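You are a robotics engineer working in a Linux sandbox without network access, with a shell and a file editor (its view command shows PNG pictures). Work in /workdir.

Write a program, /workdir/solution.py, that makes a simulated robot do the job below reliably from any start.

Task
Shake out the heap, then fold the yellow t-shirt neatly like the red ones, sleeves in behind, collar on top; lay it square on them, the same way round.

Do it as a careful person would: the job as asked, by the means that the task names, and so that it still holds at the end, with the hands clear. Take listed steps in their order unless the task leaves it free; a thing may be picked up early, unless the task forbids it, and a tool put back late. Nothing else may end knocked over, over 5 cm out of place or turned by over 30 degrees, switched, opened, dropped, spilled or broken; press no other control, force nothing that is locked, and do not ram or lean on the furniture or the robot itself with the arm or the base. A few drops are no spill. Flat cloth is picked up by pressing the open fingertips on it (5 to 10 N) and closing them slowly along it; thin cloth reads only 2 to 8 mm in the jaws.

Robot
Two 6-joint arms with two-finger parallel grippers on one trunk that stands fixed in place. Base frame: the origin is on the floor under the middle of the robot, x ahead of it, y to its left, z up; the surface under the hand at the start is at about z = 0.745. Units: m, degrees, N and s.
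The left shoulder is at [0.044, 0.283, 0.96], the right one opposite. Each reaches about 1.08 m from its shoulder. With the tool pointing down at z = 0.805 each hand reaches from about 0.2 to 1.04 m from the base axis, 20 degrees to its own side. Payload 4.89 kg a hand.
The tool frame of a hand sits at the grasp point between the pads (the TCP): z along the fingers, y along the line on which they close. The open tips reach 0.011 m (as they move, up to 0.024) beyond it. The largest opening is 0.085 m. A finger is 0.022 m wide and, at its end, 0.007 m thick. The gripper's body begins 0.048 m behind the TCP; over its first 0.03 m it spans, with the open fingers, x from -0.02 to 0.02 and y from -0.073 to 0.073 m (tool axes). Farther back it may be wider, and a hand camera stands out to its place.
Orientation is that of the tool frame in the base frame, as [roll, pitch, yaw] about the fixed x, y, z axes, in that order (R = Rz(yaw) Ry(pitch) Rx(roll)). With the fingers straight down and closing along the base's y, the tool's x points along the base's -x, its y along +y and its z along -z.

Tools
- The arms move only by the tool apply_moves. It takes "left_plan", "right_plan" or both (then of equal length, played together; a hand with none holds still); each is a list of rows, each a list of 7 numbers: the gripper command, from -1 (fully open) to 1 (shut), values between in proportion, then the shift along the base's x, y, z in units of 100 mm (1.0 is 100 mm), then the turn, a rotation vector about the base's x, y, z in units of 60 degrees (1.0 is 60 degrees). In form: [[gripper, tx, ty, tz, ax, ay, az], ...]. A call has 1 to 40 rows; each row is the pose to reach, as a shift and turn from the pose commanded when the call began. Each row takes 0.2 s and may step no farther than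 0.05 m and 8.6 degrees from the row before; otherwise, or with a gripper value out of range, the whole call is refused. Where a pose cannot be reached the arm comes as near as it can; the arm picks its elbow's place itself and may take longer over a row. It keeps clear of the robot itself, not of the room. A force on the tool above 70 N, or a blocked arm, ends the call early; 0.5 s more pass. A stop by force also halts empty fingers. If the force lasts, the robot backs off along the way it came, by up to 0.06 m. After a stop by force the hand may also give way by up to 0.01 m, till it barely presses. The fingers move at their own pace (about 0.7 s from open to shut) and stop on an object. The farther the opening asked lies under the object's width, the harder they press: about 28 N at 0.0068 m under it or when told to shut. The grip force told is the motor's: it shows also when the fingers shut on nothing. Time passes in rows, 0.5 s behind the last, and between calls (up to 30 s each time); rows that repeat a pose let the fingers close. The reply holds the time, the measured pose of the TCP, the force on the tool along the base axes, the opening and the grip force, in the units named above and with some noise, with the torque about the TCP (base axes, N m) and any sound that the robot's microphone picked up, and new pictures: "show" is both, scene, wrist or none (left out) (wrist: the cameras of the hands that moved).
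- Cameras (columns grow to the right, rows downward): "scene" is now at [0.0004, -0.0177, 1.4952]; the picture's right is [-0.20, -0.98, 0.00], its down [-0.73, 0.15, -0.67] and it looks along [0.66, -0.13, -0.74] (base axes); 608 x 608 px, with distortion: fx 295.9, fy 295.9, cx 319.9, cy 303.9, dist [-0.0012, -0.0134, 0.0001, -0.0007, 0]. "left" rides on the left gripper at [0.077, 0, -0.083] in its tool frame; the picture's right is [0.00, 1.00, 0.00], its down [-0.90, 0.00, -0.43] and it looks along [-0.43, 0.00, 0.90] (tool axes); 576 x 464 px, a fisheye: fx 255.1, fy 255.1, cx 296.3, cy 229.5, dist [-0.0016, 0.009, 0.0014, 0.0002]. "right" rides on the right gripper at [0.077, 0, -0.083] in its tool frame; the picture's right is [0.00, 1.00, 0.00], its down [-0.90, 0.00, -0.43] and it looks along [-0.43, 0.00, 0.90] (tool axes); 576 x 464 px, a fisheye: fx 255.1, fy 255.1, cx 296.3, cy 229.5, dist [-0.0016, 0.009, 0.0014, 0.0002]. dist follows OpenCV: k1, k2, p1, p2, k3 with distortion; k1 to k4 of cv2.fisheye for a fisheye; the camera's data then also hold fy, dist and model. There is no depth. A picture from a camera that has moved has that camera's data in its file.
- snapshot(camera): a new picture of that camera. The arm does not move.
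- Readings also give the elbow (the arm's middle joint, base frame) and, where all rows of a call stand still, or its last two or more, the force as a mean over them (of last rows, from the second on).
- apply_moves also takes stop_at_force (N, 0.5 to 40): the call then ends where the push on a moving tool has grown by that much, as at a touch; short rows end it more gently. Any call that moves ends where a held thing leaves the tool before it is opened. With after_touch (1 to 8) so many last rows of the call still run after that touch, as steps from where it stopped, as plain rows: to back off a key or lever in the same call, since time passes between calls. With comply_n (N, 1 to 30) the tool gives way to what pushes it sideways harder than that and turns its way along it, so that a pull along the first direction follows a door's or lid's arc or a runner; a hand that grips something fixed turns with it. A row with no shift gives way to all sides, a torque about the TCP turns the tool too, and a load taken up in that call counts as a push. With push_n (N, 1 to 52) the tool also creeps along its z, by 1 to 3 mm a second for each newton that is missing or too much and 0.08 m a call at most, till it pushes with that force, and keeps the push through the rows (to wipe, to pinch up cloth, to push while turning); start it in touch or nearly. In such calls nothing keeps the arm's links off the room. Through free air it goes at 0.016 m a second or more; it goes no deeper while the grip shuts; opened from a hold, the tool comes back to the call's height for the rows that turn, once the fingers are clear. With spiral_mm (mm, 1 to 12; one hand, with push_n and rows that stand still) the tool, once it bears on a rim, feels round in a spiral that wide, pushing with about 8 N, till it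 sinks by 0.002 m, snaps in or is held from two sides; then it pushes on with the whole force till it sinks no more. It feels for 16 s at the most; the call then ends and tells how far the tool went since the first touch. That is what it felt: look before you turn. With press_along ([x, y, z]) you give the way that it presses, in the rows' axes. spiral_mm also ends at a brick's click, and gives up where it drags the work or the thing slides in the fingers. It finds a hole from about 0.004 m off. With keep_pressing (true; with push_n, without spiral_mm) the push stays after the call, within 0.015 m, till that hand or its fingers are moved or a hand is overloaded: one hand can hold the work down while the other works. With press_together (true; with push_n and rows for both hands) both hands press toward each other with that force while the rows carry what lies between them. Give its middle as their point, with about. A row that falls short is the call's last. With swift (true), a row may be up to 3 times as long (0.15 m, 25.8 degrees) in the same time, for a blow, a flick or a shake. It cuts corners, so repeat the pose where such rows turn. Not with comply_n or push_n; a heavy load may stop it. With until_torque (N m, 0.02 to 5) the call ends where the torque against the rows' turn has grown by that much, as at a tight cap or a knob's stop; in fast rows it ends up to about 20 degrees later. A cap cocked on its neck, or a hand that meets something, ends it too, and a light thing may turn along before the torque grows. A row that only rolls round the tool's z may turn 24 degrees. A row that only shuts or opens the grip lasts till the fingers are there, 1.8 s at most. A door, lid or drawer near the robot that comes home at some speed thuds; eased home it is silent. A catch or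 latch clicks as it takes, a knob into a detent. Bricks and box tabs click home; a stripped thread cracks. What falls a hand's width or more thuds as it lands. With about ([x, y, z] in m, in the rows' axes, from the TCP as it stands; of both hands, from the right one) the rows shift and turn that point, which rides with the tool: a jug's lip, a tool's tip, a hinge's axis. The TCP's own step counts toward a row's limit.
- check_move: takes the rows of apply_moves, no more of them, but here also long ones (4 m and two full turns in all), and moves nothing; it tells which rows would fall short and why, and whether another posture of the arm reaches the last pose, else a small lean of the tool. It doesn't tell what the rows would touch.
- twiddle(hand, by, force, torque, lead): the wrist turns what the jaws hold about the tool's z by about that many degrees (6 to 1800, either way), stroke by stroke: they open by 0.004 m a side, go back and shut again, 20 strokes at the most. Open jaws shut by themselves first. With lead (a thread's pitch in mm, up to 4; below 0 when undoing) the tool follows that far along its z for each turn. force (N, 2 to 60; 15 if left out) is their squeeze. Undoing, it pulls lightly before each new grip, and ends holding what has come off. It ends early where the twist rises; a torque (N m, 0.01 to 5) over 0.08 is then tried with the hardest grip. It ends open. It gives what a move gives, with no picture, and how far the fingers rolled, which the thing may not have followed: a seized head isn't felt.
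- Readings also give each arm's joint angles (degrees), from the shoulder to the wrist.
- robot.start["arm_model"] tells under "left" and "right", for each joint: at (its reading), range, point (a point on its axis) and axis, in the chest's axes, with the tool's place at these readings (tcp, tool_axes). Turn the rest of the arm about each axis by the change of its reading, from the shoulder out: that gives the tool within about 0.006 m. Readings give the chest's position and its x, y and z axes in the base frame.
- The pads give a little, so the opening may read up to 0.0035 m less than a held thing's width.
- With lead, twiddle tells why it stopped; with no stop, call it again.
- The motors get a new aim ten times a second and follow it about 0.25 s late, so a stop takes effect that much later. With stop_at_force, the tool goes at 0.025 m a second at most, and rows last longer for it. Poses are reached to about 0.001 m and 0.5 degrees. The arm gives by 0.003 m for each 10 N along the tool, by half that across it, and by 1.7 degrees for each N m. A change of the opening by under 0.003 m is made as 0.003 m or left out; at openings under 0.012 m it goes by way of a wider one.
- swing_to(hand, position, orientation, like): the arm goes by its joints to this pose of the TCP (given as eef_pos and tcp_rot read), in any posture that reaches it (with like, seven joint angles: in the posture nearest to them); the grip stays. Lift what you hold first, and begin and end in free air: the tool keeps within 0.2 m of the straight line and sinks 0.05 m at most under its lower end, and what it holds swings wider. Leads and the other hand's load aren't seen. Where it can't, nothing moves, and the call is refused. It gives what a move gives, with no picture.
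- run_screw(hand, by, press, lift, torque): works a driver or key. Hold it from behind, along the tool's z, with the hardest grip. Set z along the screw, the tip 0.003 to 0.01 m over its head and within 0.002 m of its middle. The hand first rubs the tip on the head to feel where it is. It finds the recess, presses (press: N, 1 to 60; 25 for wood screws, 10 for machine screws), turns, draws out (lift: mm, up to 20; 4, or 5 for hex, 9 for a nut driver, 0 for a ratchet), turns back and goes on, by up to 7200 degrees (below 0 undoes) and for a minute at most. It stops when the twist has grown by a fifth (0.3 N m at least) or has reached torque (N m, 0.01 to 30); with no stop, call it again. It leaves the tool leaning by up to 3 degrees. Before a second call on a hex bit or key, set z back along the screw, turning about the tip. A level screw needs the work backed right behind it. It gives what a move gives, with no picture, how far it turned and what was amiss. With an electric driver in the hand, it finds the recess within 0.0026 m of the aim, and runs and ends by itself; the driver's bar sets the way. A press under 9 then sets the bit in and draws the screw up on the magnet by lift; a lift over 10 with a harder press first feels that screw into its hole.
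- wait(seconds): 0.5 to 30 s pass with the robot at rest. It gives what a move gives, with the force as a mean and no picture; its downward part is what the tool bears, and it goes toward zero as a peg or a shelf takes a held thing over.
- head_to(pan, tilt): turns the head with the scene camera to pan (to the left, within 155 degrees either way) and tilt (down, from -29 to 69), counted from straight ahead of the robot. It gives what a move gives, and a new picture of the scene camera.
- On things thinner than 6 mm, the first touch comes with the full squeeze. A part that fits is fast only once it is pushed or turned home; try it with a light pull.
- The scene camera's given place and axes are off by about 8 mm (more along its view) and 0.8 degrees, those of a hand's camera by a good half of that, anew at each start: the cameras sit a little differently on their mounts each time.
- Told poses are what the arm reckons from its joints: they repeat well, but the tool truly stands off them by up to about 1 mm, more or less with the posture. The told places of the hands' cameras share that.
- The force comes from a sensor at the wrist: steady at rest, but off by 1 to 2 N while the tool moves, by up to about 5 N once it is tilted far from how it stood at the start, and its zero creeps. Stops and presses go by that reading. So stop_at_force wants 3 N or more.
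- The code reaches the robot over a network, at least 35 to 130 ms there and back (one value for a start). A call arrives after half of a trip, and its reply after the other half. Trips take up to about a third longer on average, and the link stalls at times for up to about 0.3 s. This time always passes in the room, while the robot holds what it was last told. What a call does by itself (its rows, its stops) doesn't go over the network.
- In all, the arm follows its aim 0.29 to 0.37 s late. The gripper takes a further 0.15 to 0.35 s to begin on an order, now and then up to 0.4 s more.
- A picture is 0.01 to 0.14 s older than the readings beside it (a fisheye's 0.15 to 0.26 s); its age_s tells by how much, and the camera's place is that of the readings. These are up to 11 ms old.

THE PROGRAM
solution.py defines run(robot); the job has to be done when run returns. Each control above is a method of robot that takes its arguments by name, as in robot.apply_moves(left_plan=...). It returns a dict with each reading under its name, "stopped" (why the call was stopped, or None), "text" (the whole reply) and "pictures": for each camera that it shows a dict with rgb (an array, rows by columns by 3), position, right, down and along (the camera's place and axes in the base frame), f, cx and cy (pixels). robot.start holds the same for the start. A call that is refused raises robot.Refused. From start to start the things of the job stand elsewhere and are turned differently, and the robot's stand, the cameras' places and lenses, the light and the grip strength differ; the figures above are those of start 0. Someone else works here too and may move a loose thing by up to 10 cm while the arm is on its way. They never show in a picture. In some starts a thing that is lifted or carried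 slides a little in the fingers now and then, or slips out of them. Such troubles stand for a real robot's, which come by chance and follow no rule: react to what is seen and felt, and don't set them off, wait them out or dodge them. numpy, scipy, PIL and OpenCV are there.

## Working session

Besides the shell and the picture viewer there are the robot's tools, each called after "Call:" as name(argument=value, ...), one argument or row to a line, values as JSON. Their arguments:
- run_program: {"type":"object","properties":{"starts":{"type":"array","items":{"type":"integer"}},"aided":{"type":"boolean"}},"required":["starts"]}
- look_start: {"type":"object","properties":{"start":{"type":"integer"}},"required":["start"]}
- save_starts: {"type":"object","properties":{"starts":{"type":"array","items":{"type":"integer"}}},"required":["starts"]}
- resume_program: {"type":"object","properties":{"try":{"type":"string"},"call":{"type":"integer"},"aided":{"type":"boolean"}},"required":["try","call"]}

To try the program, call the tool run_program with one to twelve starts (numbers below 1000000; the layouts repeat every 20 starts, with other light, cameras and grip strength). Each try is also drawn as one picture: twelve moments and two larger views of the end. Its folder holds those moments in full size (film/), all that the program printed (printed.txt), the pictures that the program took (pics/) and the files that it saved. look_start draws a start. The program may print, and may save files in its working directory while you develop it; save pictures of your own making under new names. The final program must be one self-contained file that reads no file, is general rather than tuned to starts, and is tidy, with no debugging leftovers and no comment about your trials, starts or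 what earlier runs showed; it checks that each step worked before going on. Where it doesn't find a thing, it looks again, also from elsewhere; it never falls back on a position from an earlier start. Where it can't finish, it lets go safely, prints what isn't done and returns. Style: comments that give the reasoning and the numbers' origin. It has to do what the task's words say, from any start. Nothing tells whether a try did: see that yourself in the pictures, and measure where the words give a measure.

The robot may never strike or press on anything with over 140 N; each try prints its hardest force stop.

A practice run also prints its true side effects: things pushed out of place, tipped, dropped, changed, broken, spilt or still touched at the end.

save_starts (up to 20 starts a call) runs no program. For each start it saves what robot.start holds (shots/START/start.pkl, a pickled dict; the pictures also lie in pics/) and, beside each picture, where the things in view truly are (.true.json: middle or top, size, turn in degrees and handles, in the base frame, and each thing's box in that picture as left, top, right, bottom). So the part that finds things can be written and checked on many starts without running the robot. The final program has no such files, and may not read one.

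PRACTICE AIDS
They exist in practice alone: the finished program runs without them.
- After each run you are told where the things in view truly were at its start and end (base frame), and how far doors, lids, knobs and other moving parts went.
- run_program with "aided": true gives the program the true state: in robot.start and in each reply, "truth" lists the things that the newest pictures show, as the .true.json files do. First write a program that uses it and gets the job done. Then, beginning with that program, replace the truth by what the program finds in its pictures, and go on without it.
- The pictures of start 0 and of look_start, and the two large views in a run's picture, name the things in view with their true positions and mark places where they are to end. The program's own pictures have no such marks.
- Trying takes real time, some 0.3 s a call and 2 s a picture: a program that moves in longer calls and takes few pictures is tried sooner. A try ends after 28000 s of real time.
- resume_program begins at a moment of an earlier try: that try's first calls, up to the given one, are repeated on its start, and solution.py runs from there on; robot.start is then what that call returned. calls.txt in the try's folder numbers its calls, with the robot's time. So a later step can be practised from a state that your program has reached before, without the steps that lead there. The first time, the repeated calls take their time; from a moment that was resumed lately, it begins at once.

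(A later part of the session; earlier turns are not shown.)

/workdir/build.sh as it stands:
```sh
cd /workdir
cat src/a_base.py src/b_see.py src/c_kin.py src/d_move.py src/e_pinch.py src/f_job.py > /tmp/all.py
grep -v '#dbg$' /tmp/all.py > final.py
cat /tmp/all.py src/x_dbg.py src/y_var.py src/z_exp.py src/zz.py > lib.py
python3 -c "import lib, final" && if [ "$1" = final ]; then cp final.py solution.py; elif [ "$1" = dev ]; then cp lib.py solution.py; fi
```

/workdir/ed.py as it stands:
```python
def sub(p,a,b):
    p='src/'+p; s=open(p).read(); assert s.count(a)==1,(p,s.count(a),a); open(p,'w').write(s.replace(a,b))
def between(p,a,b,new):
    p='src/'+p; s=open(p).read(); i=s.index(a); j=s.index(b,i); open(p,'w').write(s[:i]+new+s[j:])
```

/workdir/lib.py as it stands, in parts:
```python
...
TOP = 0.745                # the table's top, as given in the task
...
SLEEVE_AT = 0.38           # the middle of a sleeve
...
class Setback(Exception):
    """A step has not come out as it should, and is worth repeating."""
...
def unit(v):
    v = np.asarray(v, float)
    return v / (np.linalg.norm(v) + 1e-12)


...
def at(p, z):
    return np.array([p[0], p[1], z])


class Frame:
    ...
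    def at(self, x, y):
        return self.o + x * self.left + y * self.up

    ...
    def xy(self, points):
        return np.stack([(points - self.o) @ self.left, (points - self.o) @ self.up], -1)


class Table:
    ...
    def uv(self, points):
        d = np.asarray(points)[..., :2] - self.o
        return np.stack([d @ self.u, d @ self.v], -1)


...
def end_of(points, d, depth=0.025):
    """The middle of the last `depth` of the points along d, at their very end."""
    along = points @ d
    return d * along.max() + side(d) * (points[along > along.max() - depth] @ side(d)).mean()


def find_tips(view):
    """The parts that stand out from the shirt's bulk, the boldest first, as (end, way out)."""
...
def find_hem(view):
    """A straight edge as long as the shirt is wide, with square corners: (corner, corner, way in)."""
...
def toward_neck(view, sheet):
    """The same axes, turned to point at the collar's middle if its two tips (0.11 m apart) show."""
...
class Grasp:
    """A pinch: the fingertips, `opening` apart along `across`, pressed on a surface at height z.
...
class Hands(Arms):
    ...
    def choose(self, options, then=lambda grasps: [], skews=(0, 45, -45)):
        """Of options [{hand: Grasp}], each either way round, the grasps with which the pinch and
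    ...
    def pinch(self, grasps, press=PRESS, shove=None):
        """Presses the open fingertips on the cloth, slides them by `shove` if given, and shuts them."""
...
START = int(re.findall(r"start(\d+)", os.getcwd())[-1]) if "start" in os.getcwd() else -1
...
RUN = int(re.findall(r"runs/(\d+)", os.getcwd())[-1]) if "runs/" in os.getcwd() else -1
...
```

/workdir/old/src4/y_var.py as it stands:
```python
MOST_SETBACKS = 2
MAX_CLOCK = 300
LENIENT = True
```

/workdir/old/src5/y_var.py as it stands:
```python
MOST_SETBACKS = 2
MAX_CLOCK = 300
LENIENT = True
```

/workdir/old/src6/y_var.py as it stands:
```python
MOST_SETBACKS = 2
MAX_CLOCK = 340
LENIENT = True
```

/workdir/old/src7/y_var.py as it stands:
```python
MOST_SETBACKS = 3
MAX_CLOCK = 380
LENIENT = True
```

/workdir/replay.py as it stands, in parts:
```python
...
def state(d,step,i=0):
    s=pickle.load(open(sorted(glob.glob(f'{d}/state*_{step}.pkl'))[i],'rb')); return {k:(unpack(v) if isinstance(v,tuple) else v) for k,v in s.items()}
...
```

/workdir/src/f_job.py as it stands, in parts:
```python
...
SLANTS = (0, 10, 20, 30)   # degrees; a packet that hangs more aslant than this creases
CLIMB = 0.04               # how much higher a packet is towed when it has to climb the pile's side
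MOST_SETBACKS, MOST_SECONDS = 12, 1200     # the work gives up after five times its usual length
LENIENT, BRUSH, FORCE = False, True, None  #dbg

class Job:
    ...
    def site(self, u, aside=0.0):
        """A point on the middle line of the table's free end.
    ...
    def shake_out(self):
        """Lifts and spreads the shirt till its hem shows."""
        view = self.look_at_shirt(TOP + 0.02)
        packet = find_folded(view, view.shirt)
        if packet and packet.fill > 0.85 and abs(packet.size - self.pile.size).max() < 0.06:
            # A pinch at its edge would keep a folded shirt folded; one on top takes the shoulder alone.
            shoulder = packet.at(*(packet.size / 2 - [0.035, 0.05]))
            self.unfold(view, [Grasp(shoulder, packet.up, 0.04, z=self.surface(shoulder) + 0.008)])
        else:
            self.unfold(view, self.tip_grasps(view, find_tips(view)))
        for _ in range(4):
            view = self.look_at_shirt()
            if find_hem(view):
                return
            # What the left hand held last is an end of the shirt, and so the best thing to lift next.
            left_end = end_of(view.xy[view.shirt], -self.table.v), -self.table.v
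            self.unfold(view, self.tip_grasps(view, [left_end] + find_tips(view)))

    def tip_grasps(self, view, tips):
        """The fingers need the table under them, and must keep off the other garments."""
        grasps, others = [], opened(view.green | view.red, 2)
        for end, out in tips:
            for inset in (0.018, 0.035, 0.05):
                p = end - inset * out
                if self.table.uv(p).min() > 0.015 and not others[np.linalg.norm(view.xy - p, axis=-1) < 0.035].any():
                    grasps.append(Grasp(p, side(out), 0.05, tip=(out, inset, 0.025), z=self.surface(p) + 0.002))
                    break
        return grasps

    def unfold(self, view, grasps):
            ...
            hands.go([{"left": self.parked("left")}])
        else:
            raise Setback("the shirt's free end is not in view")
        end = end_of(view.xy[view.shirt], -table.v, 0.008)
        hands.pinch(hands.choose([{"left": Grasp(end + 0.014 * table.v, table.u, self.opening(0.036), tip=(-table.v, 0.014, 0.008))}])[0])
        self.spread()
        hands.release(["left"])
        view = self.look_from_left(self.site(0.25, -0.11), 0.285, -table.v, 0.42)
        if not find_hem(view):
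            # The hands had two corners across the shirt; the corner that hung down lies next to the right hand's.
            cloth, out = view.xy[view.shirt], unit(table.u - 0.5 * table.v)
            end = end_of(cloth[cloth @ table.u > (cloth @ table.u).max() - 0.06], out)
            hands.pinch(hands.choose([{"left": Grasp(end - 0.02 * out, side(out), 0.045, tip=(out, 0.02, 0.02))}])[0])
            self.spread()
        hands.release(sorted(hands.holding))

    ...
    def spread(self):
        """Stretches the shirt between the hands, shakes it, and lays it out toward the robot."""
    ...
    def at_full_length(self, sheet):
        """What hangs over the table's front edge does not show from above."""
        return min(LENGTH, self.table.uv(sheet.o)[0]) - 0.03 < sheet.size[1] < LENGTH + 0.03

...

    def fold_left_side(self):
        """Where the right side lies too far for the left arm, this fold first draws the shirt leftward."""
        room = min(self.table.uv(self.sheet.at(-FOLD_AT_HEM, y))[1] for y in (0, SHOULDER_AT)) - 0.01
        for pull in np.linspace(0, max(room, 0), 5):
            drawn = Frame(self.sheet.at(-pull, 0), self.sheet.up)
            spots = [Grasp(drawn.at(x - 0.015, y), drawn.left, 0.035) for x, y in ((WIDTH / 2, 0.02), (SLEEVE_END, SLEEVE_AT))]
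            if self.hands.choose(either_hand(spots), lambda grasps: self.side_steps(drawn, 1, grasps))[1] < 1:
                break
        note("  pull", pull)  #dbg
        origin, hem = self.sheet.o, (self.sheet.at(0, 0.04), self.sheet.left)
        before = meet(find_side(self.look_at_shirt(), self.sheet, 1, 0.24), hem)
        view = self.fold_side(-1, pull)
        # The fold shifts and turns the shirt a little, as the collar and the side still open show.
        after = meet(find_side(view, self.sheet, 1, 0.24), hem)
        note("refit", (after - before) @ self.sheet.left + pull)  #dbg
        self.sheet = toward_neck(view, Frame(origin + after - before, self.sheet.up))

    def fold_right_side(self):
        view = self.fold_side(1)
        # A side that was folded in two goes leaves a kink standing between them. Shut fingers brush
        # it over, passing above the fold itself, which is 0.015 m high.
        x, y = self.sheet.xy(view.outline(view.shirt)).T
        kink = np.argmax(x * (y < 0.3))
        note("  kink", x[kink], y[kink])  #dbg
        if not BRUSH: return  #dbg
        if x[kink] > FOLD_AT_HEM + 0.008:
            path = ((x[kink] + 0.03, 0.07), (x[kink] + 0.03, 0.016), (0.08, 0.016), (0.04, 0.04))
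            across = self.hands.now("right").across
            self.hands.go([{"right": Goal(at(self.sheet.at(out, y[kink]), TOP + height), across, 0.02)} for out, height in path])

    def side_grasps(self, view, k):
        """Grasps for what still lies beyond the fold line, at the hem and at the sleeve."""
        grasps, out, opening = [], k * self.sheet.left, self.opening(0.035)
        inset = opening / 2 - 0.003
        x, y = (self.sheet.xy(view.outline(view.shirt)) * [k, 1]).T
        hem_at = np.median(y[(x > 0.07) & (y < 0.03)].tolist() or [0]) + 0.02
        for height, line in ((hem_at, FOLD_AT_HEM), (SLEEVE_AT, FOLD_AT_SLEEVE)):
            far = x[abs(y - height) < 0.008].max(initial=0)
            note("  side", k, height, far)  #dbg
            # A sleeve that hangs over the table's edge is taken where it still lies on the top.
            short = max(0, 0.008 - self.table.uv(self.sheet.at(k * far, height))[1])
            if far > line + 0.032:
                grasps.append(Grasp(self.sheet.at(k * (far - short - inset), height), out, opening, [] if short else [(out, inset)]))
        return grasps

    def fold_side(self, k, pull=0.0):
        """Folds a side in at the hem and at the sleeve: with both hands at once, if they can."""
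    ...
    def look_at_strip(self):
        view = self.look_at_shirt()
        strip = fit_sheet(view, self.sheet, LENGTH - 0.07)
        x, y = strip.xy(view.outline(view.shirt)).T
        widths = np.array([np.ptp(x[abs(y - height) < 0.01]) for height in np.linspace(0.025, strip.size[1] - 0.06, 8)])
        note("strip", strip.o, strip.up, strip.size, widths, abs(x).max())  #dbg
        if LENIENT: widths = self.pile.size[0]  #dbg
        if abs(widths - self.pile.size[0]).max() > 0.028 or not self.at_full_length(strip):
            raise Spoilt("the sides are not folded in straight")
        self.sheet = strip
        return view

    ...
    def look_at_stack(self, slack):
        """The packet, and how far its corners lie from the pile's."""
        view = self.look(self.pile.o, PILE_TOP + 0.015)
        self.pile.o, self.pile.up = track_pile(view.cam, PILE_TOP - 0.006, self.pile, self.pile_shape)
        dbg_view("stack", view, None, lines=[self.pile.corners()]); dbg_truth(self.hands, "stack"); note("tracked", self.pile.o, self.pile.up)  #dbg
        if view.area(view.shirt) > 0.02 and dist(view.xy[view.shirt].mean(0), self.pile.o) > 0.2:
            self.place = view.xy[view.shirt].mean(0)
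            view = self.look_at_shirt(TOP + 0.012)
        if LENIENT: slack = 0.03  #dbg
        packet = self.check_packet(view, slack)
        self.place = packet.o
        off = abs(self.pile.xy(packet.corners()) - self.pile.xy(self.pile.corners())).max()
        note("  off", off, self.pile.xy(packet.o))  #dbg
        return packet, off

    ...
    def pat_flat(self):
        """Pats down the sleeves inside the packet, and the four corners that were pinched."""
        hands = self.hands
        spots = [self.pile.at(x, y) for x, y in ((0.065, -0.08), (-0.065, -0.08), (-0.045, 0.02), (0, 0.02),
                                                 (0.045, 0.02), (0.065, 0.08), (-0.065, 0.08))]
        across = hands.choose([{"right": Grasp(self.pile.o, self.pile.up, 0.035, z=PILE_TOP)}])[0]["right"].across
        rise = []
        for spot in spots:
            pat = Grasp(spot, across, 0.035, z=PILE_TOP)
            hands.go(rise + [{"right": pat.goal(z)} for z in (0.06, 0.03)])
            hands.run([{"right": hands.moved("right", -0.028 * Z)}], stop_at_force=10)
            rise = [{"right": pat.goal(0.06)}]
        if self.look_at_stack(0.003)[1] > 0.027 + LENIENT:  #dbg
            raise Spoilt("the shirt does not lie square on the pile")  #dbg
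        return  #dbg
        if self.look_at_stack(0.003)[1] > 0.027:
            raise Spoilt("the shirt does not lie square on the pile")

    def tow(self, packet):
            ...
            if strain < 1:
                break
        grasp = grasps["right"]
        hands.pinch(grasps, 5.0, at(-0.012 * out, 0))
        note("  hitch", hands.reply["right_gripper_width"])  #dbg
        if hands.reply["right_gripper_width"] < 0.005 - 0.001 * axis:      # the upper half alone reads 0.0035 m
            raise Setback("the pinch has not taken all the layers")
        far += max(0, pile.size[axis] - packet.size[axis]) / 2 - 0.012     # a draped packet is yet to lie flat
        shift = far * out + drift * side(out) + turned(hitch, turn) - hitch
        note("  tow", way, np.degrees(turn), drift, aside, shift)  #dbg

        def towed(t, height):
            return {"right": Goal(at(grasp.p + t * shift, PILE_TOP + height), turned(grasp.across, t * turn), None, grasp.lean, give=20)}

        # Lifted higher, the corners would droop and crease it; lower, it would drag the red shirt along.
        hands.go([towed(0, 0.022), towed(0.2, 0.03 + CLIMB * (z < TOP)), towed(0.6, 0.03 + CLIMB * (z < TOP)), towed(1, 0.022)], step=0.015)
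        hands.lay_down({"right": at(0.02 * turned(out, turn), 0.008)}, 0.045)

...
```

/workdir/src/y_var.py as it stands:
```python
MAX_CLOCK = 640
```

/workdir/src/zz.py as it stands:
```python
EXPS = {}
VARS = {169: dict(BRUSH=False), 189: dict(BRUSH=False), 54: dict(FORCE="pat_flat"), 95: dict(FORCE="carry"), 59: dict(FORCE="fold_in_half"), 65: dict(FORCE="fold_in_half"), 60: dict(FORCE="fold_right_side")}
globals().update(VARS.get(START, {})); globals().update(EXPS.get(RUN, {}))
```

View /workdir/v/a.jpg

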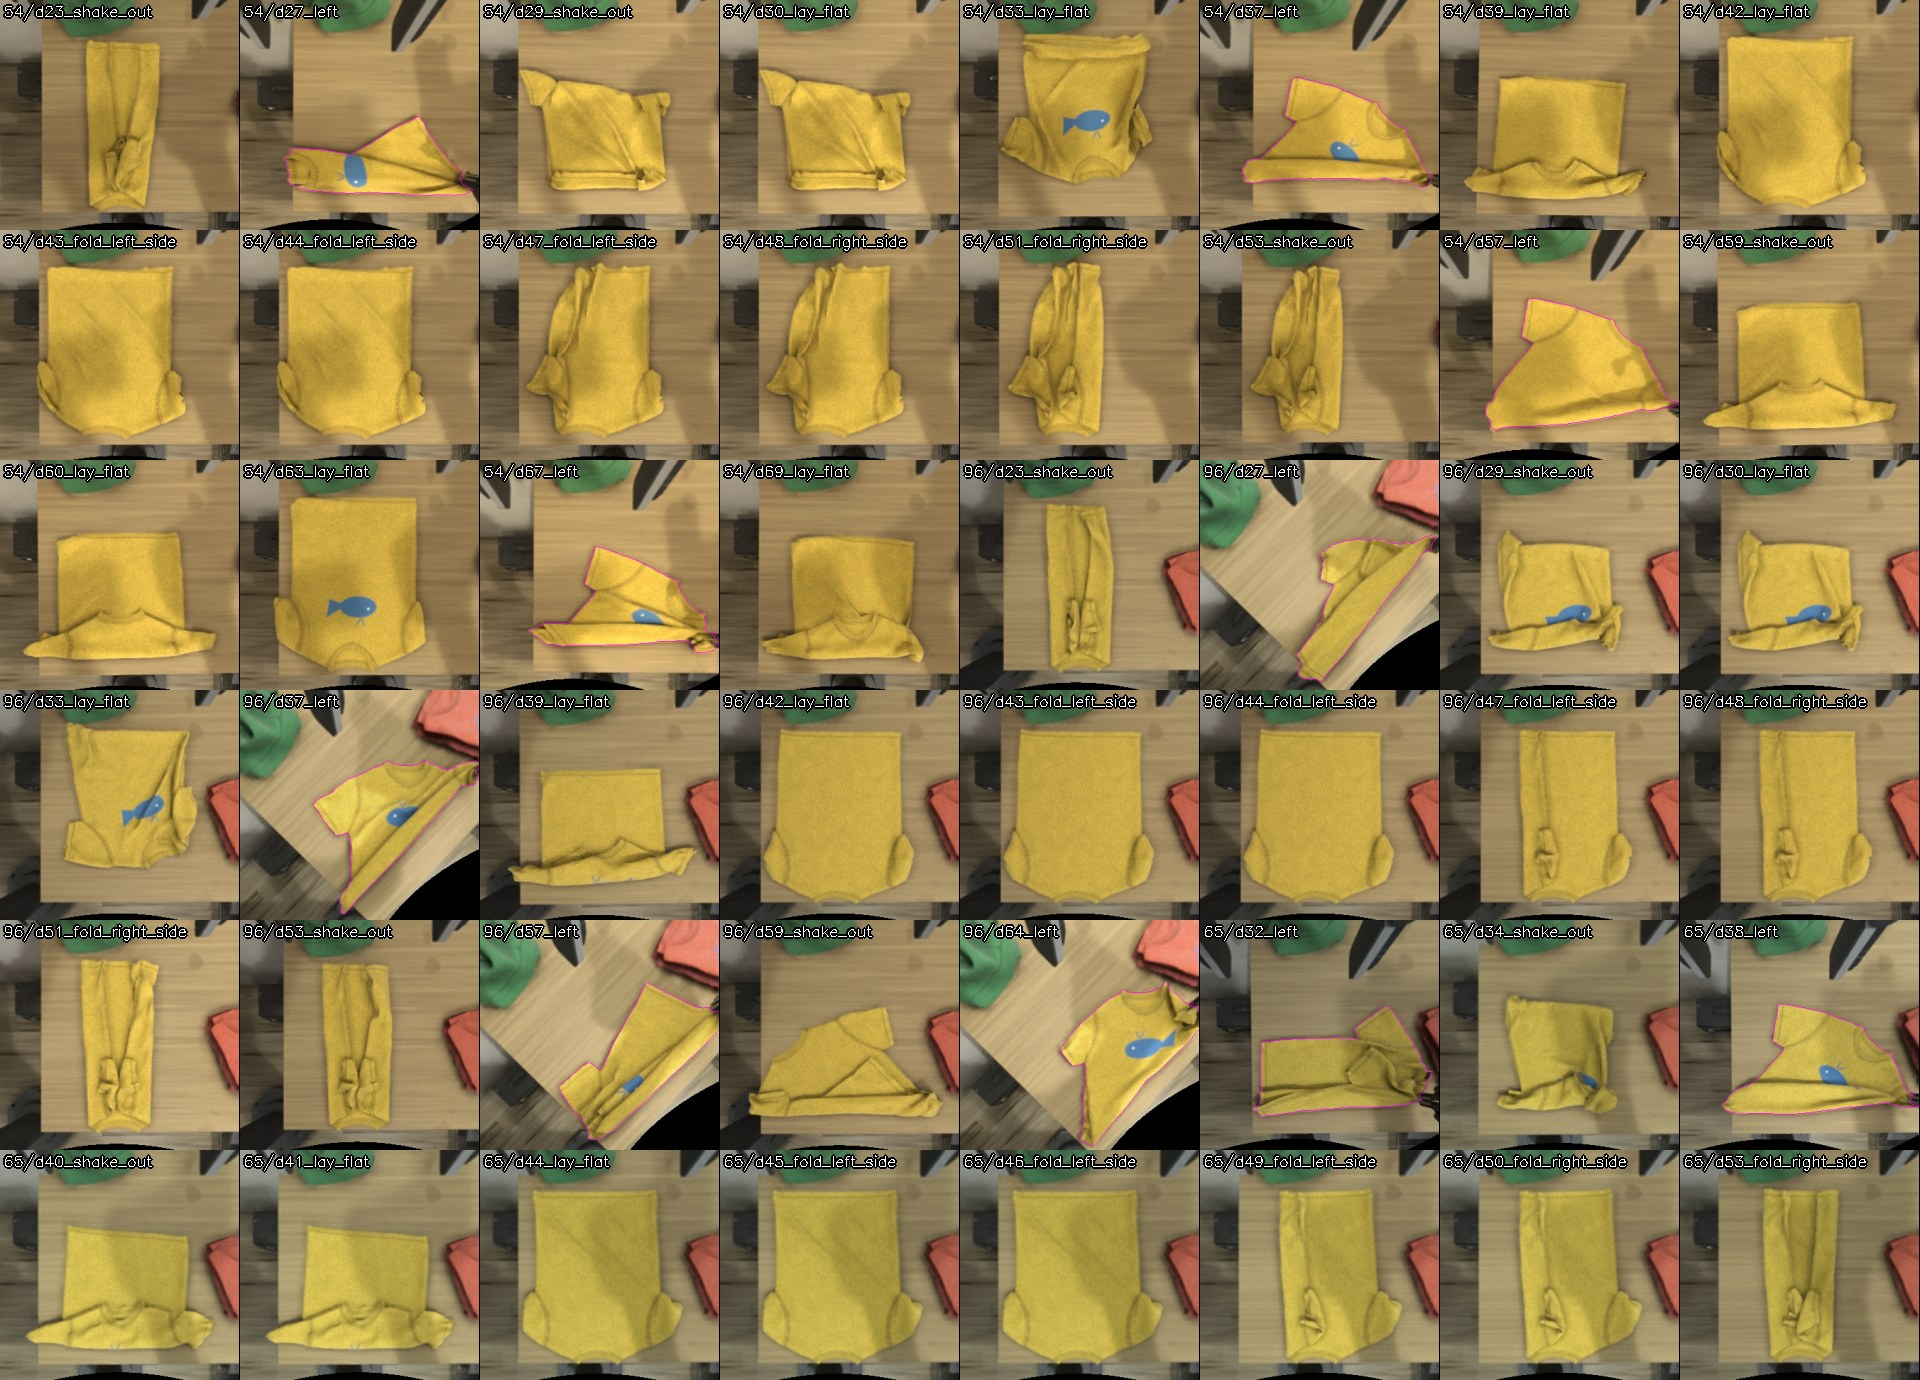

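```bash
cd /workdir && python3 - <<'E'
import glob,re,numpy as np
from replay import *
for d in sorted(glob.glob('runs/03[123]_start*')):
    out=[]
    for i,f in enumerate(sorted(glob.glob(d+'/state*_fold_left_side.pkl'))):
        s=state(d,'fold_left_side',i); j=object.__new__(Job); j.table,j.pile=s['table'],s['pile']
        out.append('%.3f/%.3f'%(s['table'].uv(s['sheet'].at(0,SLEEVE_AT))[1],s['table'].uv(j.site(0.1))[1]))
    print(d[5:],*out,end=' | ')
from ed import *
between('f_job.py','        view = self.fold_side(1)\n','    def side_grasps','        self.fold_side(1)\n\n')
sub('f_job.py','LENIENT, BRUSH, FORCE = False, True, None  #dbg','FORCE = None  #dbg')
sub('f_job.py','''        if LENIENT: widths = self.pile.size[0]  #dbg
        if abs(widths - self.pile.size[0]).max() > 0.028 or not self.at_full_length(strip):
''','''        # Only what no packet could come of is given up here; the packet itself is checked closely.
        if abs(widths - 0.2).max() > 0.045 or not self.at_full_length(strip):
''')
sub('f_job.py','        if LENIENT: slack = 0.03  #dbg\n','')
between('f_job.py','        if self.look_at_stack(0.003)[1] > 0.027 + LENIENT','        if self.look_at_stack(0.003)[1] > 0.027:','')
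between('f_job.py','            # What the left hand held last','    def tip_grasps','''            self.unfold(view, self.tip_grasps(view, [self.far_corner(view, 1)] + find_tips(view)))

    def far_corner(self, view, k):
        """Of the corners that lie farthest back, the left (-1) or the right (1) one: (end, way out).

        They hung lowest when the shirt was spread. As a rule that is a sleeve, the best thing to take.
        """
        cloth, out = view.xy[view.shirt], unit(self.table.u + 0.5 * k * self.table.v)
        back = cloth @ self.table.u
        return end_of(cloth[back > back.max() - 0.06], out), out

''')
between('f_job.py','        if not find_hem(view):\n            # The hands had','            hands.pinch(hands.choose([{"left": Grasp(end - 0.02','''        # Held by a sleeve and the hem's opposite corner, the shirt lets its other sleeve hang near the
        # hand that has the hem. If that is the left one, it changes over, and then both have a sleeve.
        if not find_hem(view) and (end_of(view.xy[view.shirt], table.u) - self.place) @ table.v < 0:
            end, out = self.far_corner(view, -1)
''')
sub('f_job.py','CLIMB = 0.04 ','CLIMB = 0.055')
sub('f_job.py','''        shift = far * out +''','''        climbs = z < TOP
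        far += 0.008 * climbs                                              # climbing, it takes the top shirt a little along
        shift = far * out +''')
sub('f_job.py','towed(0.2, 0.03 + CLIMB * (z < TOP)), towed(0.6, 0.03 + CLIMB * (z < TOP))','towed(0.2, 0.03 + CLIMB * climbs), towed(0.6, 0.03 + CLIMB * climbs)')
sub('f_job.py','MOST_SECONDS = 12, 1200     # the work gives up after five times its usual length','MOST_SECONDS = 15, 1500     # the work gives up after six times its usual length')
E
grep -n "def check_flat" -A14 src/f_job.py
```

```text
031_start21 0.234/0.230 | 031_start22 0.230/0.219 | 031_start24 0.231/0.230 | 031_start25 0.258/0.230 | 031_start28 0.237/0.230 | 031_start29 0.190/0.230 | 031_start35 0.229/0.230 | 031_start36 0.223/0.225 0.223/0.225 | 031_start37 0.237/0.230 | 031_start38 0.232/0.227 | 031_start49 0.201/0.230 | 031_start69 0.196/0.230 | 032_start109 0.181/0.230 | 032_start40 0.239/0.230 | 032_start43 0.231/0.230 | 032_start46 0.220/0.230 | 032_start47 0.231/0.225 | 032_start50 0.227/0.230 | 032_start51 0.230/0.230 | 032_start52 0.218/0.230 | 032_start53 0.230/0.230 | 032_start76 0.240/0.225 | 032_start78 0.221/0.224 | 032_start89 0.183/0.230 | 033_start116 0.206/0.226 0.224/0.226 | 033_start129 0.219/0.230 | 033_start149 0.237/0.230 | 033_start169 0.246/0.230 0.218/0.230 | 033_start189 0.232/0.230 | 033_start54 0.231/0.230 0.193/0.230 | 033_start59 0.226/0.230 | 033_start60 0.226/0.230 | 033_start65 0.227/0.227 0.222/0.227 | 033_start95 0.235/0.230 | 033_start96 0.220/0.225 0.216/0.225 | 033_start98 0.238/0.227 | 286:    def check_flat(self, view):
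287-        hem = find_hem(view)
288-        if not hem or hem[2] @ self.table.u > -0.9:
289-            raise Setback("the shirt has not come down flat")
290-        self.sheet = fit_sheet(view, Frame((hem[0] + hem[1]) / 2, hem[2]), 0.24)
291-        note("flat", self.sheet.o, self.sheet.up, self.sheet.size, view.area(view.shirt))  #dbg
292-        if (abs(self.sheet.size[0] - WIDTH) > 0.03 or not self.at_full_length(self.sheet)
293-                or view.area(view.shirt) < 0.92 * self.sheet.size.prod()):
294-            raise Setback("the shirt has not come down flat")
295-        self.sheet = toward_neck(view, self.sheet)
296-
297-    def at_full_length(self, sheet):
298-        """What hangs over the table's front edge does not show from above."""
299-        return min(LENGTH, self.table.uv(sheet.o)[0]) - 0.03 < sheet.size[1] < LENGTH + 0.03
300-
```

```bash
cd /workdir && python3 - <<'E'
from ed import *
sub('f_job.py','''        self.sheet = toward_neck(view, self.sheet)

''','''        self.sheet = toward_neck(view, self.sheet)
        if (self.site(0.1) - self.sheet.at(0, SLEEVE_AT)) @ self.table.v > 0.025:      # it lands within 0.015 m as a rule
            raise Setback("a sleeve hangs far over the table's edge")

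''')
open('src/y_var.py','w').write('MAX_CLOCK = 640\n')
open('src/zz.py','w').write('''EXPS = {}
VARS = {74: dict(FORCE="pat_flat"), 115: dict(FORCE="carry"), 79: dict(FORCE="pat_flat"), 61: dict(FORCE="fold_in_half"), 80: dict(FORCE="fold_right_side"), 64: dict(FORCE="fold_left_side"),
        68: dict(FORCE="pat_flat"), 57: dict(FORCE="fold_right_side"), 209: dict(FORCE="fold_in_half"), 136: dict(FORCE="pat_flat"), 62: dict(FORCE="fold_in_half"), 63: dict(FORCE="pat_flat")}
globals().update(VARS.get(START, {})); globals().update(EXPS.get(RUN, {}))
''')
E
sh build.sh dev && sed -n '/    def shake_out/,/    def look_from_left/p' src/f_job.py
```

```text
    def shake_out(self):
        """Lifts and spreads the shirt till its hem shows."""
        view = self.look_at_shirt(TOP + 0.02)
        packet = find_folded(view, view.shirt)
        if packet and packet.fill > 0.85 and abs(packet.size - self.pile.size).max() < 0.06:
            # A pinch at its edge would keep a folded shirt folded; one on top takes the shoulder alone.
            shoulder = packet.at(*(packet.size / 2 - [0.035, 0.05]))
            self.unfold(view, [Grasp(shoulder, packet.up, 0.04, z=self.surface(shoulder) + 0.008)])
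        else:
            self.unfold(view, self.tip_grasps(view, find_tips(view)))
        for _ in range(4):
            view = self.look_at_shirt()
            if find_hem(view):
                return
            self.unfold(view, self.tip_grasps(view, [self.far_corner(view, 1)] + find_tips(view)))

    def far_corner(self, view, k):
        """Of the corners that lie farthest back, the left (-1) or the right (1) one: (end, way out).

        They hung lowest when the shirt was spread. As a rule that is a sleeve, the best thing to take.
        """
        cloth, out = view.xy[view.shirt], unit(self.table.u + 0.5 * k * self.table.v)
        back = cloth @ self.table.u
        return end_of(cloth[back > back.max() - 0.06], out), out

    def tip_grasps(self, view, tips):
        """The fingers need the table under them, and must keep off the other garments."""
        grasps, others = [], opened(view.green | view.red, 2)
        for end, out in tips:
            for inset in (0.018, 0.035, 0.05):
                p = end - inset * out
                if self.table.uv(p).min() > 0.015 and not others[np.linalg.norm(view.xy - p, axis=-1) < 0.035].any():
                    grasps.append(Grasp(p, side(out), 0.05, tip=(out, inset, 0.025), z=self.surface(p) + 0.002))
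                    break
        return grasps

    def unfold(self, view, grasps):
        hands, table = self.hands, self.table
        middle = view.xy[np.unravel_index(ndi.distance_transform_edt(view.shirt).argmax(), view.shirt.shape)]
        if not grasps:                             # no tip lies free on the table
            grasps = [Grasp(middle, table.v, 0.06, z=self.surface(middle) + 0.005)]
        grasp = hands.choose([{"right": grasps[self.repeats % len(grasps)]}])[0]["right"]
        hands.pinch({"right": grasp})
        self.place = self.site(0.25)

        def right_hand(p, height):
            return {"right": Goal(at(p, TOP + height), grasp.across)}

        # By a sleeve the shirt hangs 0.55 m long. Drawn to the right as it is lowered, it trails its other end.
        hands.go([right_hand(grasp.p, 0.15), right_hand(middle, 0.33), right_hand(self.site(0.25, -0.05), 0.57)])
        hands.shake(["right"], -0.08 * table.u)
        for height in (0.28, 0.18, 0.08):          # a shirt that is still folded hangs shorter
            hands.go([right_hand(self.site(0.25, v), z) for v, z in ((-0.1, 0.55), (-0.12, height + 0.25), (0.22, height))])
            view = self.look_from_left(self.site(0.25, -0.15), 0.185, table.u, 0.27)
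            if (table.uv(view.xy[view.shirt])[:, 1] < table.uv(self.site(0, 0.1 if height < 0.1 else -0.02))[1]).sum() > 30:
                break
            hands.go([{"left": self.parked("left")}])
        else:
            raise Setback("the shirt's free end is not in view")
        end = end_of(view.xy[view.shirt], -table.v, 0.008)
        hands.pinch(hands.choose([{"left": Grasp(end + 0.014 * table.v, table.u, self.opening(0.036), tip=(-table.v, 0.014, 0.008))}])[0])
        self.spread()
        hands.release(["left"])
        view = self.look_from_left(self.site(0.25, -0.11), 0.285, -table.v, 0.42)
        # Held by a sleeve and the hem's opposite corner, the shirt lets its other sleeve hang near the
        # hand that has the hem. If that is the left one, it changes over, and then both have a sleeve.
        if not find_hem(view) and (end_of(view.xy[view.shirt], table.u) - self.place) @ table.v < 0:
            end, out = self.far_corner(view, -1)
            hands.pinch(hands.choose([{"left": Grasp(end - 0.02 * out, side(out), 0.045, tip=(out, 0.02, 0.02))}])[0])
            self.spread()
        hands.release(sorted(hands.holding))

    def look_from_left(self, p, height, across, half):
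```

```bash
cd /workdir && echo "MAX_CLOCK = 740" > src/y_var.py && sh build.sh dev && echo built
```

```text
built
```

Call:
run_program(
  starts=[74,115,79,61,80,64,68,57,209,136,62,63],
  aided=true,
)

```text
start 74: the program ran to its end; ended at 766 s after 296 calls; force stops 0; side effects: none; picture: runs/034_start74/film.png
truly, at the start (base frame, m): yellow t-shirt middle [0.683, 0.228, 0.777], its own corners (two of the hem, then the upper outer ends) [[0.662, 0.285, 0.746], [0.709, 0.234, 0.746], [0.674, 0.121, 0.748], [0.647, 0.2, 0.746]], the middle of its top edge [0.65, 0.213, 0.804], 18% lying open; folded red t-shirt middle [0.619, -0.375, 0.776], turned -70.0 degrees; folded red t-shirt middle [0.628, -0.363, 0.755], turned -73.0 degrees
truly, at the end (base frame, m): yellow t-shirt middle [0.515, 0.106, 0.753], its own corners (two of the hem, then the upper outer ends) [[0.737, -0.031, 0.747], [0.694, 0.284, 0.747], [0.457, 0.341, 0.738], [0.447, -0.164, 0.747]], the middle of its top edge [0.515, 0.1, 0.751], 64% lying open; folded red t-shirt middle [0.619, -0.375, 0.776], turned -70.0 degrees; folded red t-shirt middle [0.628, -0.363, 0.755], turned -73.0 degrees
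truly, parts that move: white mailer left inner wall turns from 90 (shut) to 0 (open) degrees: 0 at the start, 0 to 0 on the way, 0 at the end
Setback in pat_flat: forced
Setback in lay_flat: a sleeve hangs far over the table's edge
Setback in lay_flat: a sleeve hangs far over the table's edge
Setback in lay_flat: a sleeve hangs far over the table's edge
cut short

start 115: the program ran to its end; ended at 609 s after 239 calls; force stops 0; side effects: none; picture: runs/034_start115/film.png
truly, at the start (base frame, m): yellow t-shirt middle [0.744, -0.054, 0.777], its own corners (two of the hem, then the upper outer ends) [[0.708, -0.004, 0.746], [0.767, -0.041, 0.746], [0.763, -0.159, 0.749], [0.717, -0.091, 0.746]], the middle of its top edge [0.716, -0.077, 0.804], 18% lying open
truly, at the end (base frame, m): yellow t-shirt middle [0.674, -0.625, 0.798], its own corners (two of the hem, then the upper outer ends) [[0.815, -0.604, 0.805], [0.751, -0.741, 0.809], [0.672, -0.705, 0.796], [0.68, -0.545, 0.795]], the middle of its top edge [0.776, -0.648, 0.8], 28% lying open; folded red t-shirt middle [0.688, -0.629, 0.776], turned -105.0 degrees; folded red t-shirt middle [0.697, -0.621, 0.755], turned -107.0 degrees
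truly, parts that move: white mailer left inner wall turns from 90 (shut) to 0 (open) degrees: 0 at the start, 0 to 0 on the way, 0 at the end
Setback in carry: forced
The yellow shirt lies folded on the pile.

start 79: the program ran to its end; ended at 743 s after 281 calls; force stops 0; side effects: none; picture: runs/034_start79/film.png
truly, at the start (base frame, m): yellow t-shirt middle [0.741, 0.004, 0.777], its own corners (two of the hem, then the upper outer ends) [[0.726, 0.063, 0.746], [0.768, 0.008, 0.746], [0.721, -0.101, 0.749], [0.703, -0.02, 0.746]], the middle of its top edge [0.706, -0.008, 0.804], 18% lying open; switch base leaflet middle [1.079, 0.362, 1.213], turned -90.0 degrees
truly, at the end (base frame, m): yellow t-shirt middle [0.682, -0.107, 0.75], its own corners (two of the hem, then the upper outer ends) [[0.935, 0.07, 0.747], [0.932, -0.27, 0.755], [0.59, -0.268, 0.746], [0.594, 0.075, 0.746]], the middle of its top edge [0.461, -0.114, 0.747], 93% lying open
truly, parts that move: white mailer left inner wall turns from 90 (shut) to 0 (open) degrees: 0 at the start, 0 to 0 on the way, 0 at the end
Setback in fold_in_half: the cloth slipped out of the fingers
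Setback in pat_flat: the shirt is not folded neatly
Setback in lay_flat: a sleeve hangs far over the table's edge
Setback in lay_flat: a sleeve hangs far over the table's edge
Setback in lay_flat: a sleeve hangs far over the table's edge
cut short

start 61: the program ran to its end; ended at 740 s after 273 calls; force stops 0; side effects: none; picture: runs/034_start61/film.png
truly, at the start (base frame, m): yellow t-shirt middle [0.79, 0.119, 0.777], its own corners (two of the hem, then the upper outer ends) [[0.768, 0.175, 0.746], [0.817, 0.126, 0.746], [0.784, 0.012, 0.749], [0.756, 0.09, 0.746]], the middle of its top edge [0.758, 0.103, 0.804], 18% lying open; switch base leaflet middle [1.079, 0.462, 1.213], turned -90.0 degrees; folded red t-shirt middle [0.675, -0.451, 0.776], turned -103.0 degrees
truly, at the end (base frame, m): yellow t-shirt middle [0.703, 0.024, 0.753], its own corners (two of the hem, then the upper outer ends) [[0.919, 0.133, 0.753], [0.943, -0.004, 0.763], [0.593, -0.004, 0.76], [0.571, 0.087, 0.763]], the middle of its top edge [0.484, 0.013, 0.747], 51% lying open; green shorts middle [1.101, 0.064, 0.776], its own corners (two of the hem, then the upper outer ends) [[1.138, 0.033, 0.746], [1.175, 0.13, 0.747], [0.984, 0.13, 0.747], [1.059, 0.011, 0.747]], the middle of its top edge [1.0, -0.022, 0.746], 22% lying open
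truly, parts that move: white mailer left inner wall turns from 90 (shut) to 0 (open) degrees: 0 at the start, 0 to 0 on the way, 0 at the end
Setback in fold_in_half: the cloth slipped out of the fingers
Setback in fold_in_half: the sides are not folded in straight
Setback in fold_in_half: a pinch caught no cloth
Setback in fold_in_half: forced
Setback in lay_flat: a sleeve hangs far over the table's edge
cut short

start 80: the program ran to its end; ended at 488 s after 196 calls; force stops 0; side effects: none; picture: runs/034_start80/film.png
truly, at the start (base frame, m): yellow t-shirt middle [0.667, -0.001, 0.777], its own corners (two of the hem, then the upper outer ends) [[0.635, 0.05, 0.746], [0.692, 0.011, 0.746], [0.681, -0.107, 0.748], [0.639, -0.036, 0.746]], the middle of its top edge [0.639, -0.023, 0.804], 18% lying open; folded red t-shirt middle [0.543, -0.503, 0.776], turned -98.0 degrees; folded red t-shirt middle [0.553, -0.507, 0.755], turned -100.0 degrees
truly, at the end (base frame, m): yellow t-shirt middle [0.542, -0.504, 0.797], its own corners (two of the hem, then the upper outer ends) [[0.682, -0.477, 0.806], [0.653, -0.579, 0.808], [0.558, -0.542, 0.795], [0.547, -0.414, 0.796]], the middle of its top edge [0.644, -0.501, 0.796], 29% lying open; folded red t-shirt middle [0.543, -0.503, 0.776], turned -98.0 degrees; folded red t-shirt middle [0.553, -0.507, 0.755], turned -100.0 degrees
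truly, parts that move: white mailer left inner wall turns from 90 (shut) to 0 (open) degrees: 0 at the start, 0 to 0 on the way, 0 at the end
Setback in fold_right_side: forced
Setback in fold_in_half: a pinch caught no cloth
The yellow shirt lies folded on the pile.

start 64: the program ran to its end; ended at 756 s after 294 calls; force stops 0; side effects: none; picture: runs/034_start64/film.png
truly, at the start (base frame, m): yellow t-shirt middle [0.601, -0.05, 0.777], its own corners (two of the hem, then the upper outer ends) [[0.591, 0.01, 0.746], [0.628, -0.048, 0.746], [0.574, -0.153, 0.748], [0.561, -0.072, 0.746]], the middle of its top edge [0.566, -0.059, 0.804], 18% lying open; switch base leaflet middle [0.879, 0.362, 1.213], turned -90.0 degrees
truly, at the end (base frame, m): yellow t-shirt middle [0.397, -0.132, 0.756], its own corners (two of the hem, then the upper outer ends) [[0.406, 0.082, 0.747], [0.412, 0.122, 0.746], [0.563, -0.194, 0.748], [0.392, -0.3, 0.749]], the middle of its top edge [0.382, -0.345, 0.747], 48% lying open; folded red t-shirt middle [0.479, -0.57, 0.776], turned -114.0 degrees; folded red t-shirt middle [0.489, -0.566, 0.755], turned -117.0 degrees
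truly, parts that move: white mailer left inner wall turns from 90 (shut) to 0 (open) degrees: 0 at the start, 0 to 0 on the way, 0 at the end
Setback in fold_left_side: forced
Setback in shake_out: the cloth slipped out of the fingers
Setback in lay_flat: the hem does not show
cut short

start 68: the program ran to its end; ended at 763 s after 296 calls; force stops 0; side effects: none; picture: runs/034_start68/film.png
truly, at the start (base frame, m): yellow t-shirt middle [0.538, 0.04, 0.777], its own corners (two of the hem, then the upper outer ends) [[0.513, 0.096, 0.746], [0.563, 0.048, 0.746], [0.536, -0.067, 0.749], [0.504, 0.009, 0.746]], the middle of its top edge [0.506, 0.023, 0.804], 18% lying open; switch base leaflet middle [0.829, 0.412, 1.213], turned -90.0 degrees; folded red t-shirt middle [0.455, -0.507, 0.776], turned -75.0 degrees; green shorts middle [0.851, 0.014, 0.776], its own corners (two of the hem, then the upper outer ends) [[0.888, -0.017, 0.746], [0.925, 0.08, 0.747], [0.734, 0.08, 0.747], [0.809, -0.039, 0.747]], the middle of its top edge [0.75, -0.072, 0.746], 22% lying open; folded red t-shirt middle [0.465, -0.494, 0.755], turned -78.0 degrees
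truly, at the end (base frame, m): yellow t-shirt middle [0.362, -0.069, 0.753], its own corners (two of the hem, then the upper outer ends) [[0.586, 0.096, 0.747], [0.557, -0.245, 0.753], [0.329, -0.311, 0.753], [0.29, 0.197, 0.75]], the middle of its top edge [0.345, -0.071, 0.751], 66% lying open; folded red t-shirt middle [0.455, -0.507, 0.776], turned -75.0 degrees; folded red t-shirt middle [0.465, -0.494, 0.755], turned -78.0 degrees
truly, parts that move: white mailer left inner wall turns from 90 (shut) to 0 (open) degrees: 0 at the start, 0 to 0 on the way, 0 at the end
Setback in pat_flat: forced
cut short

start 57: the program ran to its end; ended at 496 s after 196 calls; force stops 0; side effects: none; picture: runs/034_start57/film.png
truly, at the start (base frame, m): yellow t-shirt middle [0.747, -0.134, 0.777], its own corners (two of the hem, then the upper outer ends) [[0.738, -0.074, 0.746], [0.774, -0.133, 0.746], [0.717, -0.237, 0.748], [0.706, -0.155, 0.746]], the middle of its top edge [0.712, -0.142, 0.804], 18% lying open
truly, at the end (base frame, m): yellow t-shirt middle [0.625, -0.632, 0.8], its own corners (two of the hem, then the upper outer ends) [[0.761, -0.56, 0.793], [0.725, -0.711, 0.799], [0.595, -0.709, 0.795], [0.647, -0.62, 0.791]], the middle of its top edge [0.731, -0.63, 0.795], 27% lying open; folded red t-shirt middle [0.639, -0.627, 0.776], turned -91.0 degrees; folded red t-shirt middle [0.648, -0.625, 0.755], turned -94.0 degrees
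truly, parts that move: white mailer left inner wall turns from 90 (shut) to 0 (open) degrees: 0 at the start, 0 to 0 on the way, 0 at the end
Setback in fold_right_side: forced
The yellow shirt lies folded on the pile.

start 209: the program ran to its end; ended at 620 s after 235 calls; force stops 0; side effects: none; picture: runs/034_start209/film.png
truly, at the start (base frame, m): yellow t-shirt middle [0.771, -0.343, 0.777], its own corners (two of the hem, then the upper outer ends) [[0.77, -0.282, 0.746], [0.799, -0.345, 0.746], [0.729, -0.441, 0.749], [0.729, -0.358, 0.746]], the middle of its top edge [0.735, -0.347, 0.804], 18% lying open
truly, at the end (base frame, m): yellow t-shirt middle [0.699, -0.851, 0.796], its own corners (two of the hem, then the upper outer ends) [[0.766, -0.763, 0.801], [0.825, -0.881, 0.795], [0.716, -0.833, 0.798], [0.686, -0.784, 0.795]], the middle of its top edge [0.809, -0.809, 0.79], 30% lying open; folded red t-shirt middle [0.709, -0.862, 0.776], turned -62.0 degrees; folded red t-shirt middle [0.71, -0.844, 0.755], turned -64.0 degrees
truly, parts that move: white mailer left inner wall turns from 90 (shut) to 0 (open) degrees: 0 at the start, 0 to 0 on the way, 0 at the end
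Setback in fold_in_half: forced
The yellow shirt lies folded on the pile.

start 136: the program ran to its end; ended at 741 s after 273 calls; force stops 0; side effects: none; picture: runs/034_start136/film.png
truly, at the start (base frame, m): yellow t-shirt middle [0.75, 0.051, 0.777], its own corners (two of the hem, then the upper outer ends) [[0.695, 0.077, 0.746], [0.764, 0.075, 0.746], [0.819, -0.03, 0.749], [0.745, 0.006, 0.746]], the middle of its top edge [0.738, 0.018, 0.804], 18% lying open; switch base leaflet middle [0.648, 0.524, 1.213], turned -45.0 degrees
truly, at the end (base frame, m): yellow t-shirt middle [0.705, -0.091, 0.749], its own corners (two of the hem, then the upper outer ends) [[1.006, -0.03, 0.747], [0.767, 0.202, 0.748], [0.513, -0.026, 0.746], [0.764, -0.264, 0.746]], the middle of its top edge [0.548, -0.248, 0.747], 93% lying open; green shorts middle [0.945, 0.258, 0.776], its own corners (two of the hem, then the upper outer ends) [[0.993, 0.263, 0.746], [0.951, 0.357, 0.747], [0.816, 0.222, 0.747], [0.954, 0.191, 0.747]], the middle of its top edge [0.935, 0.126, 0.746], 22% lying open; folded red t-shirt middle [0.969, -0.336, 0.755], turned -29.0 degrees; folded red t-shirt middle [0.98, -0.357, 0.776], turned -27.0 degrees; white mailer left inner wall middle [0.765, 0.161, 0.401], turned to 0.0 degrees (shut 90.0, open 0.0)
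truly, parts that move: white mailer left inner wall turns from 90 (shut) to 0 (open) degrees: 0 at the start, 0 to 0 on the way, 0 at the end
Setback in square_up: the pinch has not taken all the layers
Setback in square_up: the pinch has not taken all the layers
Setback in pat_flat: forced
Setback in lay_flat: the shirt has not come down flat
Setback in lay_flat: the cloth is not where it was
Setback in lay_flat: the shirt has not come down flat
Setback in shake_out: the cloth slipped out of the fingers
cut short

start 62: the program ran to its end; ended at 534 s after 209 calls; force stops 0; side effects: none; picture: runs/034_start62/film.png
truly, at the start (base frame, m): yellow t-shirt middle [0.743, -0.103, 0.777], its own corners (two of the hem, then the upper outer ends) [[0.712, -0.05, 0.746], [0.768, -0.091, 0.746], [0.753, -0.209, 0.749], [0.713, -0.137, 0.746]], the middle of its top edge [0.713, -0.123, 0.804], 18% lying open; folded red t-shirt middle [0.665, -0.529, 0.776], turned -116.0 degrees; folded red t-shirt middle [0.675, -0.525, 0.755], turned -118.0 degrees
truly, at the end (base frame, m): yellow t-shirt middle [0.656, -0.526, 0.797], its own corners (two of the hem, then the upper outer ends) [[0.821, -0.51, 0.801], [0.742, -0.608, 0.8], [0.661, -0.547, 0.791], [0.693, -0.435, 0.802]], the middle of its top edge [0.747, -0.565, 0.798], 30% lying open; folded red t-shirt middle [0.666, -0.529, 0.776], turned -115.0 degrees; folded red t-shirt middle [0.676, -0.524, 0.755], turned -118.0 degrees
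truly, parts that move: white mailer left inner wall turns from 90 (shut) to 0 (open) degrees: 0 at the start, 0 to 0 on the way, 0 at the end
Setback in fold_in_half: forced
The yellow shirt lies folded on the pile.

start 63: the program ran to its end; ended at 750 s after 301 calls; force stops 0; side effects: child tee is still touched; picture: runs/034_start63/film.png
truly, at the start (base frame, m): yellow t-shirt middle [0.736, -0.114, 0.777], its own corners (two of the hem, then the upper outer ends) [[0.697, -0.067, 0.746], [0.759, -0.098, 0.746], [0.765, -0.216, 0.749], [0.713, -0.152, 0.746]], the middle of its top edge [0.711, -0.139, 0.804], 18% lying open
truly, at the end (base frame, m): yellow t-shirt middle [0.66, -0.137, 0.75], its own corners (two of the hem, then the upper outer ends) [[0.887, -0.311, 0.751], [0.582, -0.382, 0.747], [0.369, -0.064, 0.738], [0.9, -0.02, 0.748]], the middle of its top edge [0.63, -0.113, 0.751], 72% lying open; green shorts middle [1.051, -0.086, 0.776], its own corners (two of the hem, then the upper outer ends) [[1.088, -0.117, 0.746], [1.125, -0.02, 0.747], [0.934, -0.02, 0.747], [1.009, -0.139, 0.747]], the middle of its top edge [0.95, -0.172, 0.746], 22% lying open; folded red t-shirt middle [0.634, -0.573, 0.755], turned -65.0 degrees; folded red t-shirt middle [0.628, -0.582, 0.776], turned -62.0 degrees
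truly, parts that move: white mailer left inner wall turns from 90 (shut) to 0 (open) degrees: 0 at the start, 0 to 0 on the way, 0 at the end
Setback in pat_flat: forced
Setback in lay_flat: the shirt has not come down flat
Setback in lay_flat: the hem does not show
Setback in lay_flat: the cloth slipped out of the fingers
Setback in lay_flat: the hem does not show
cut short
```

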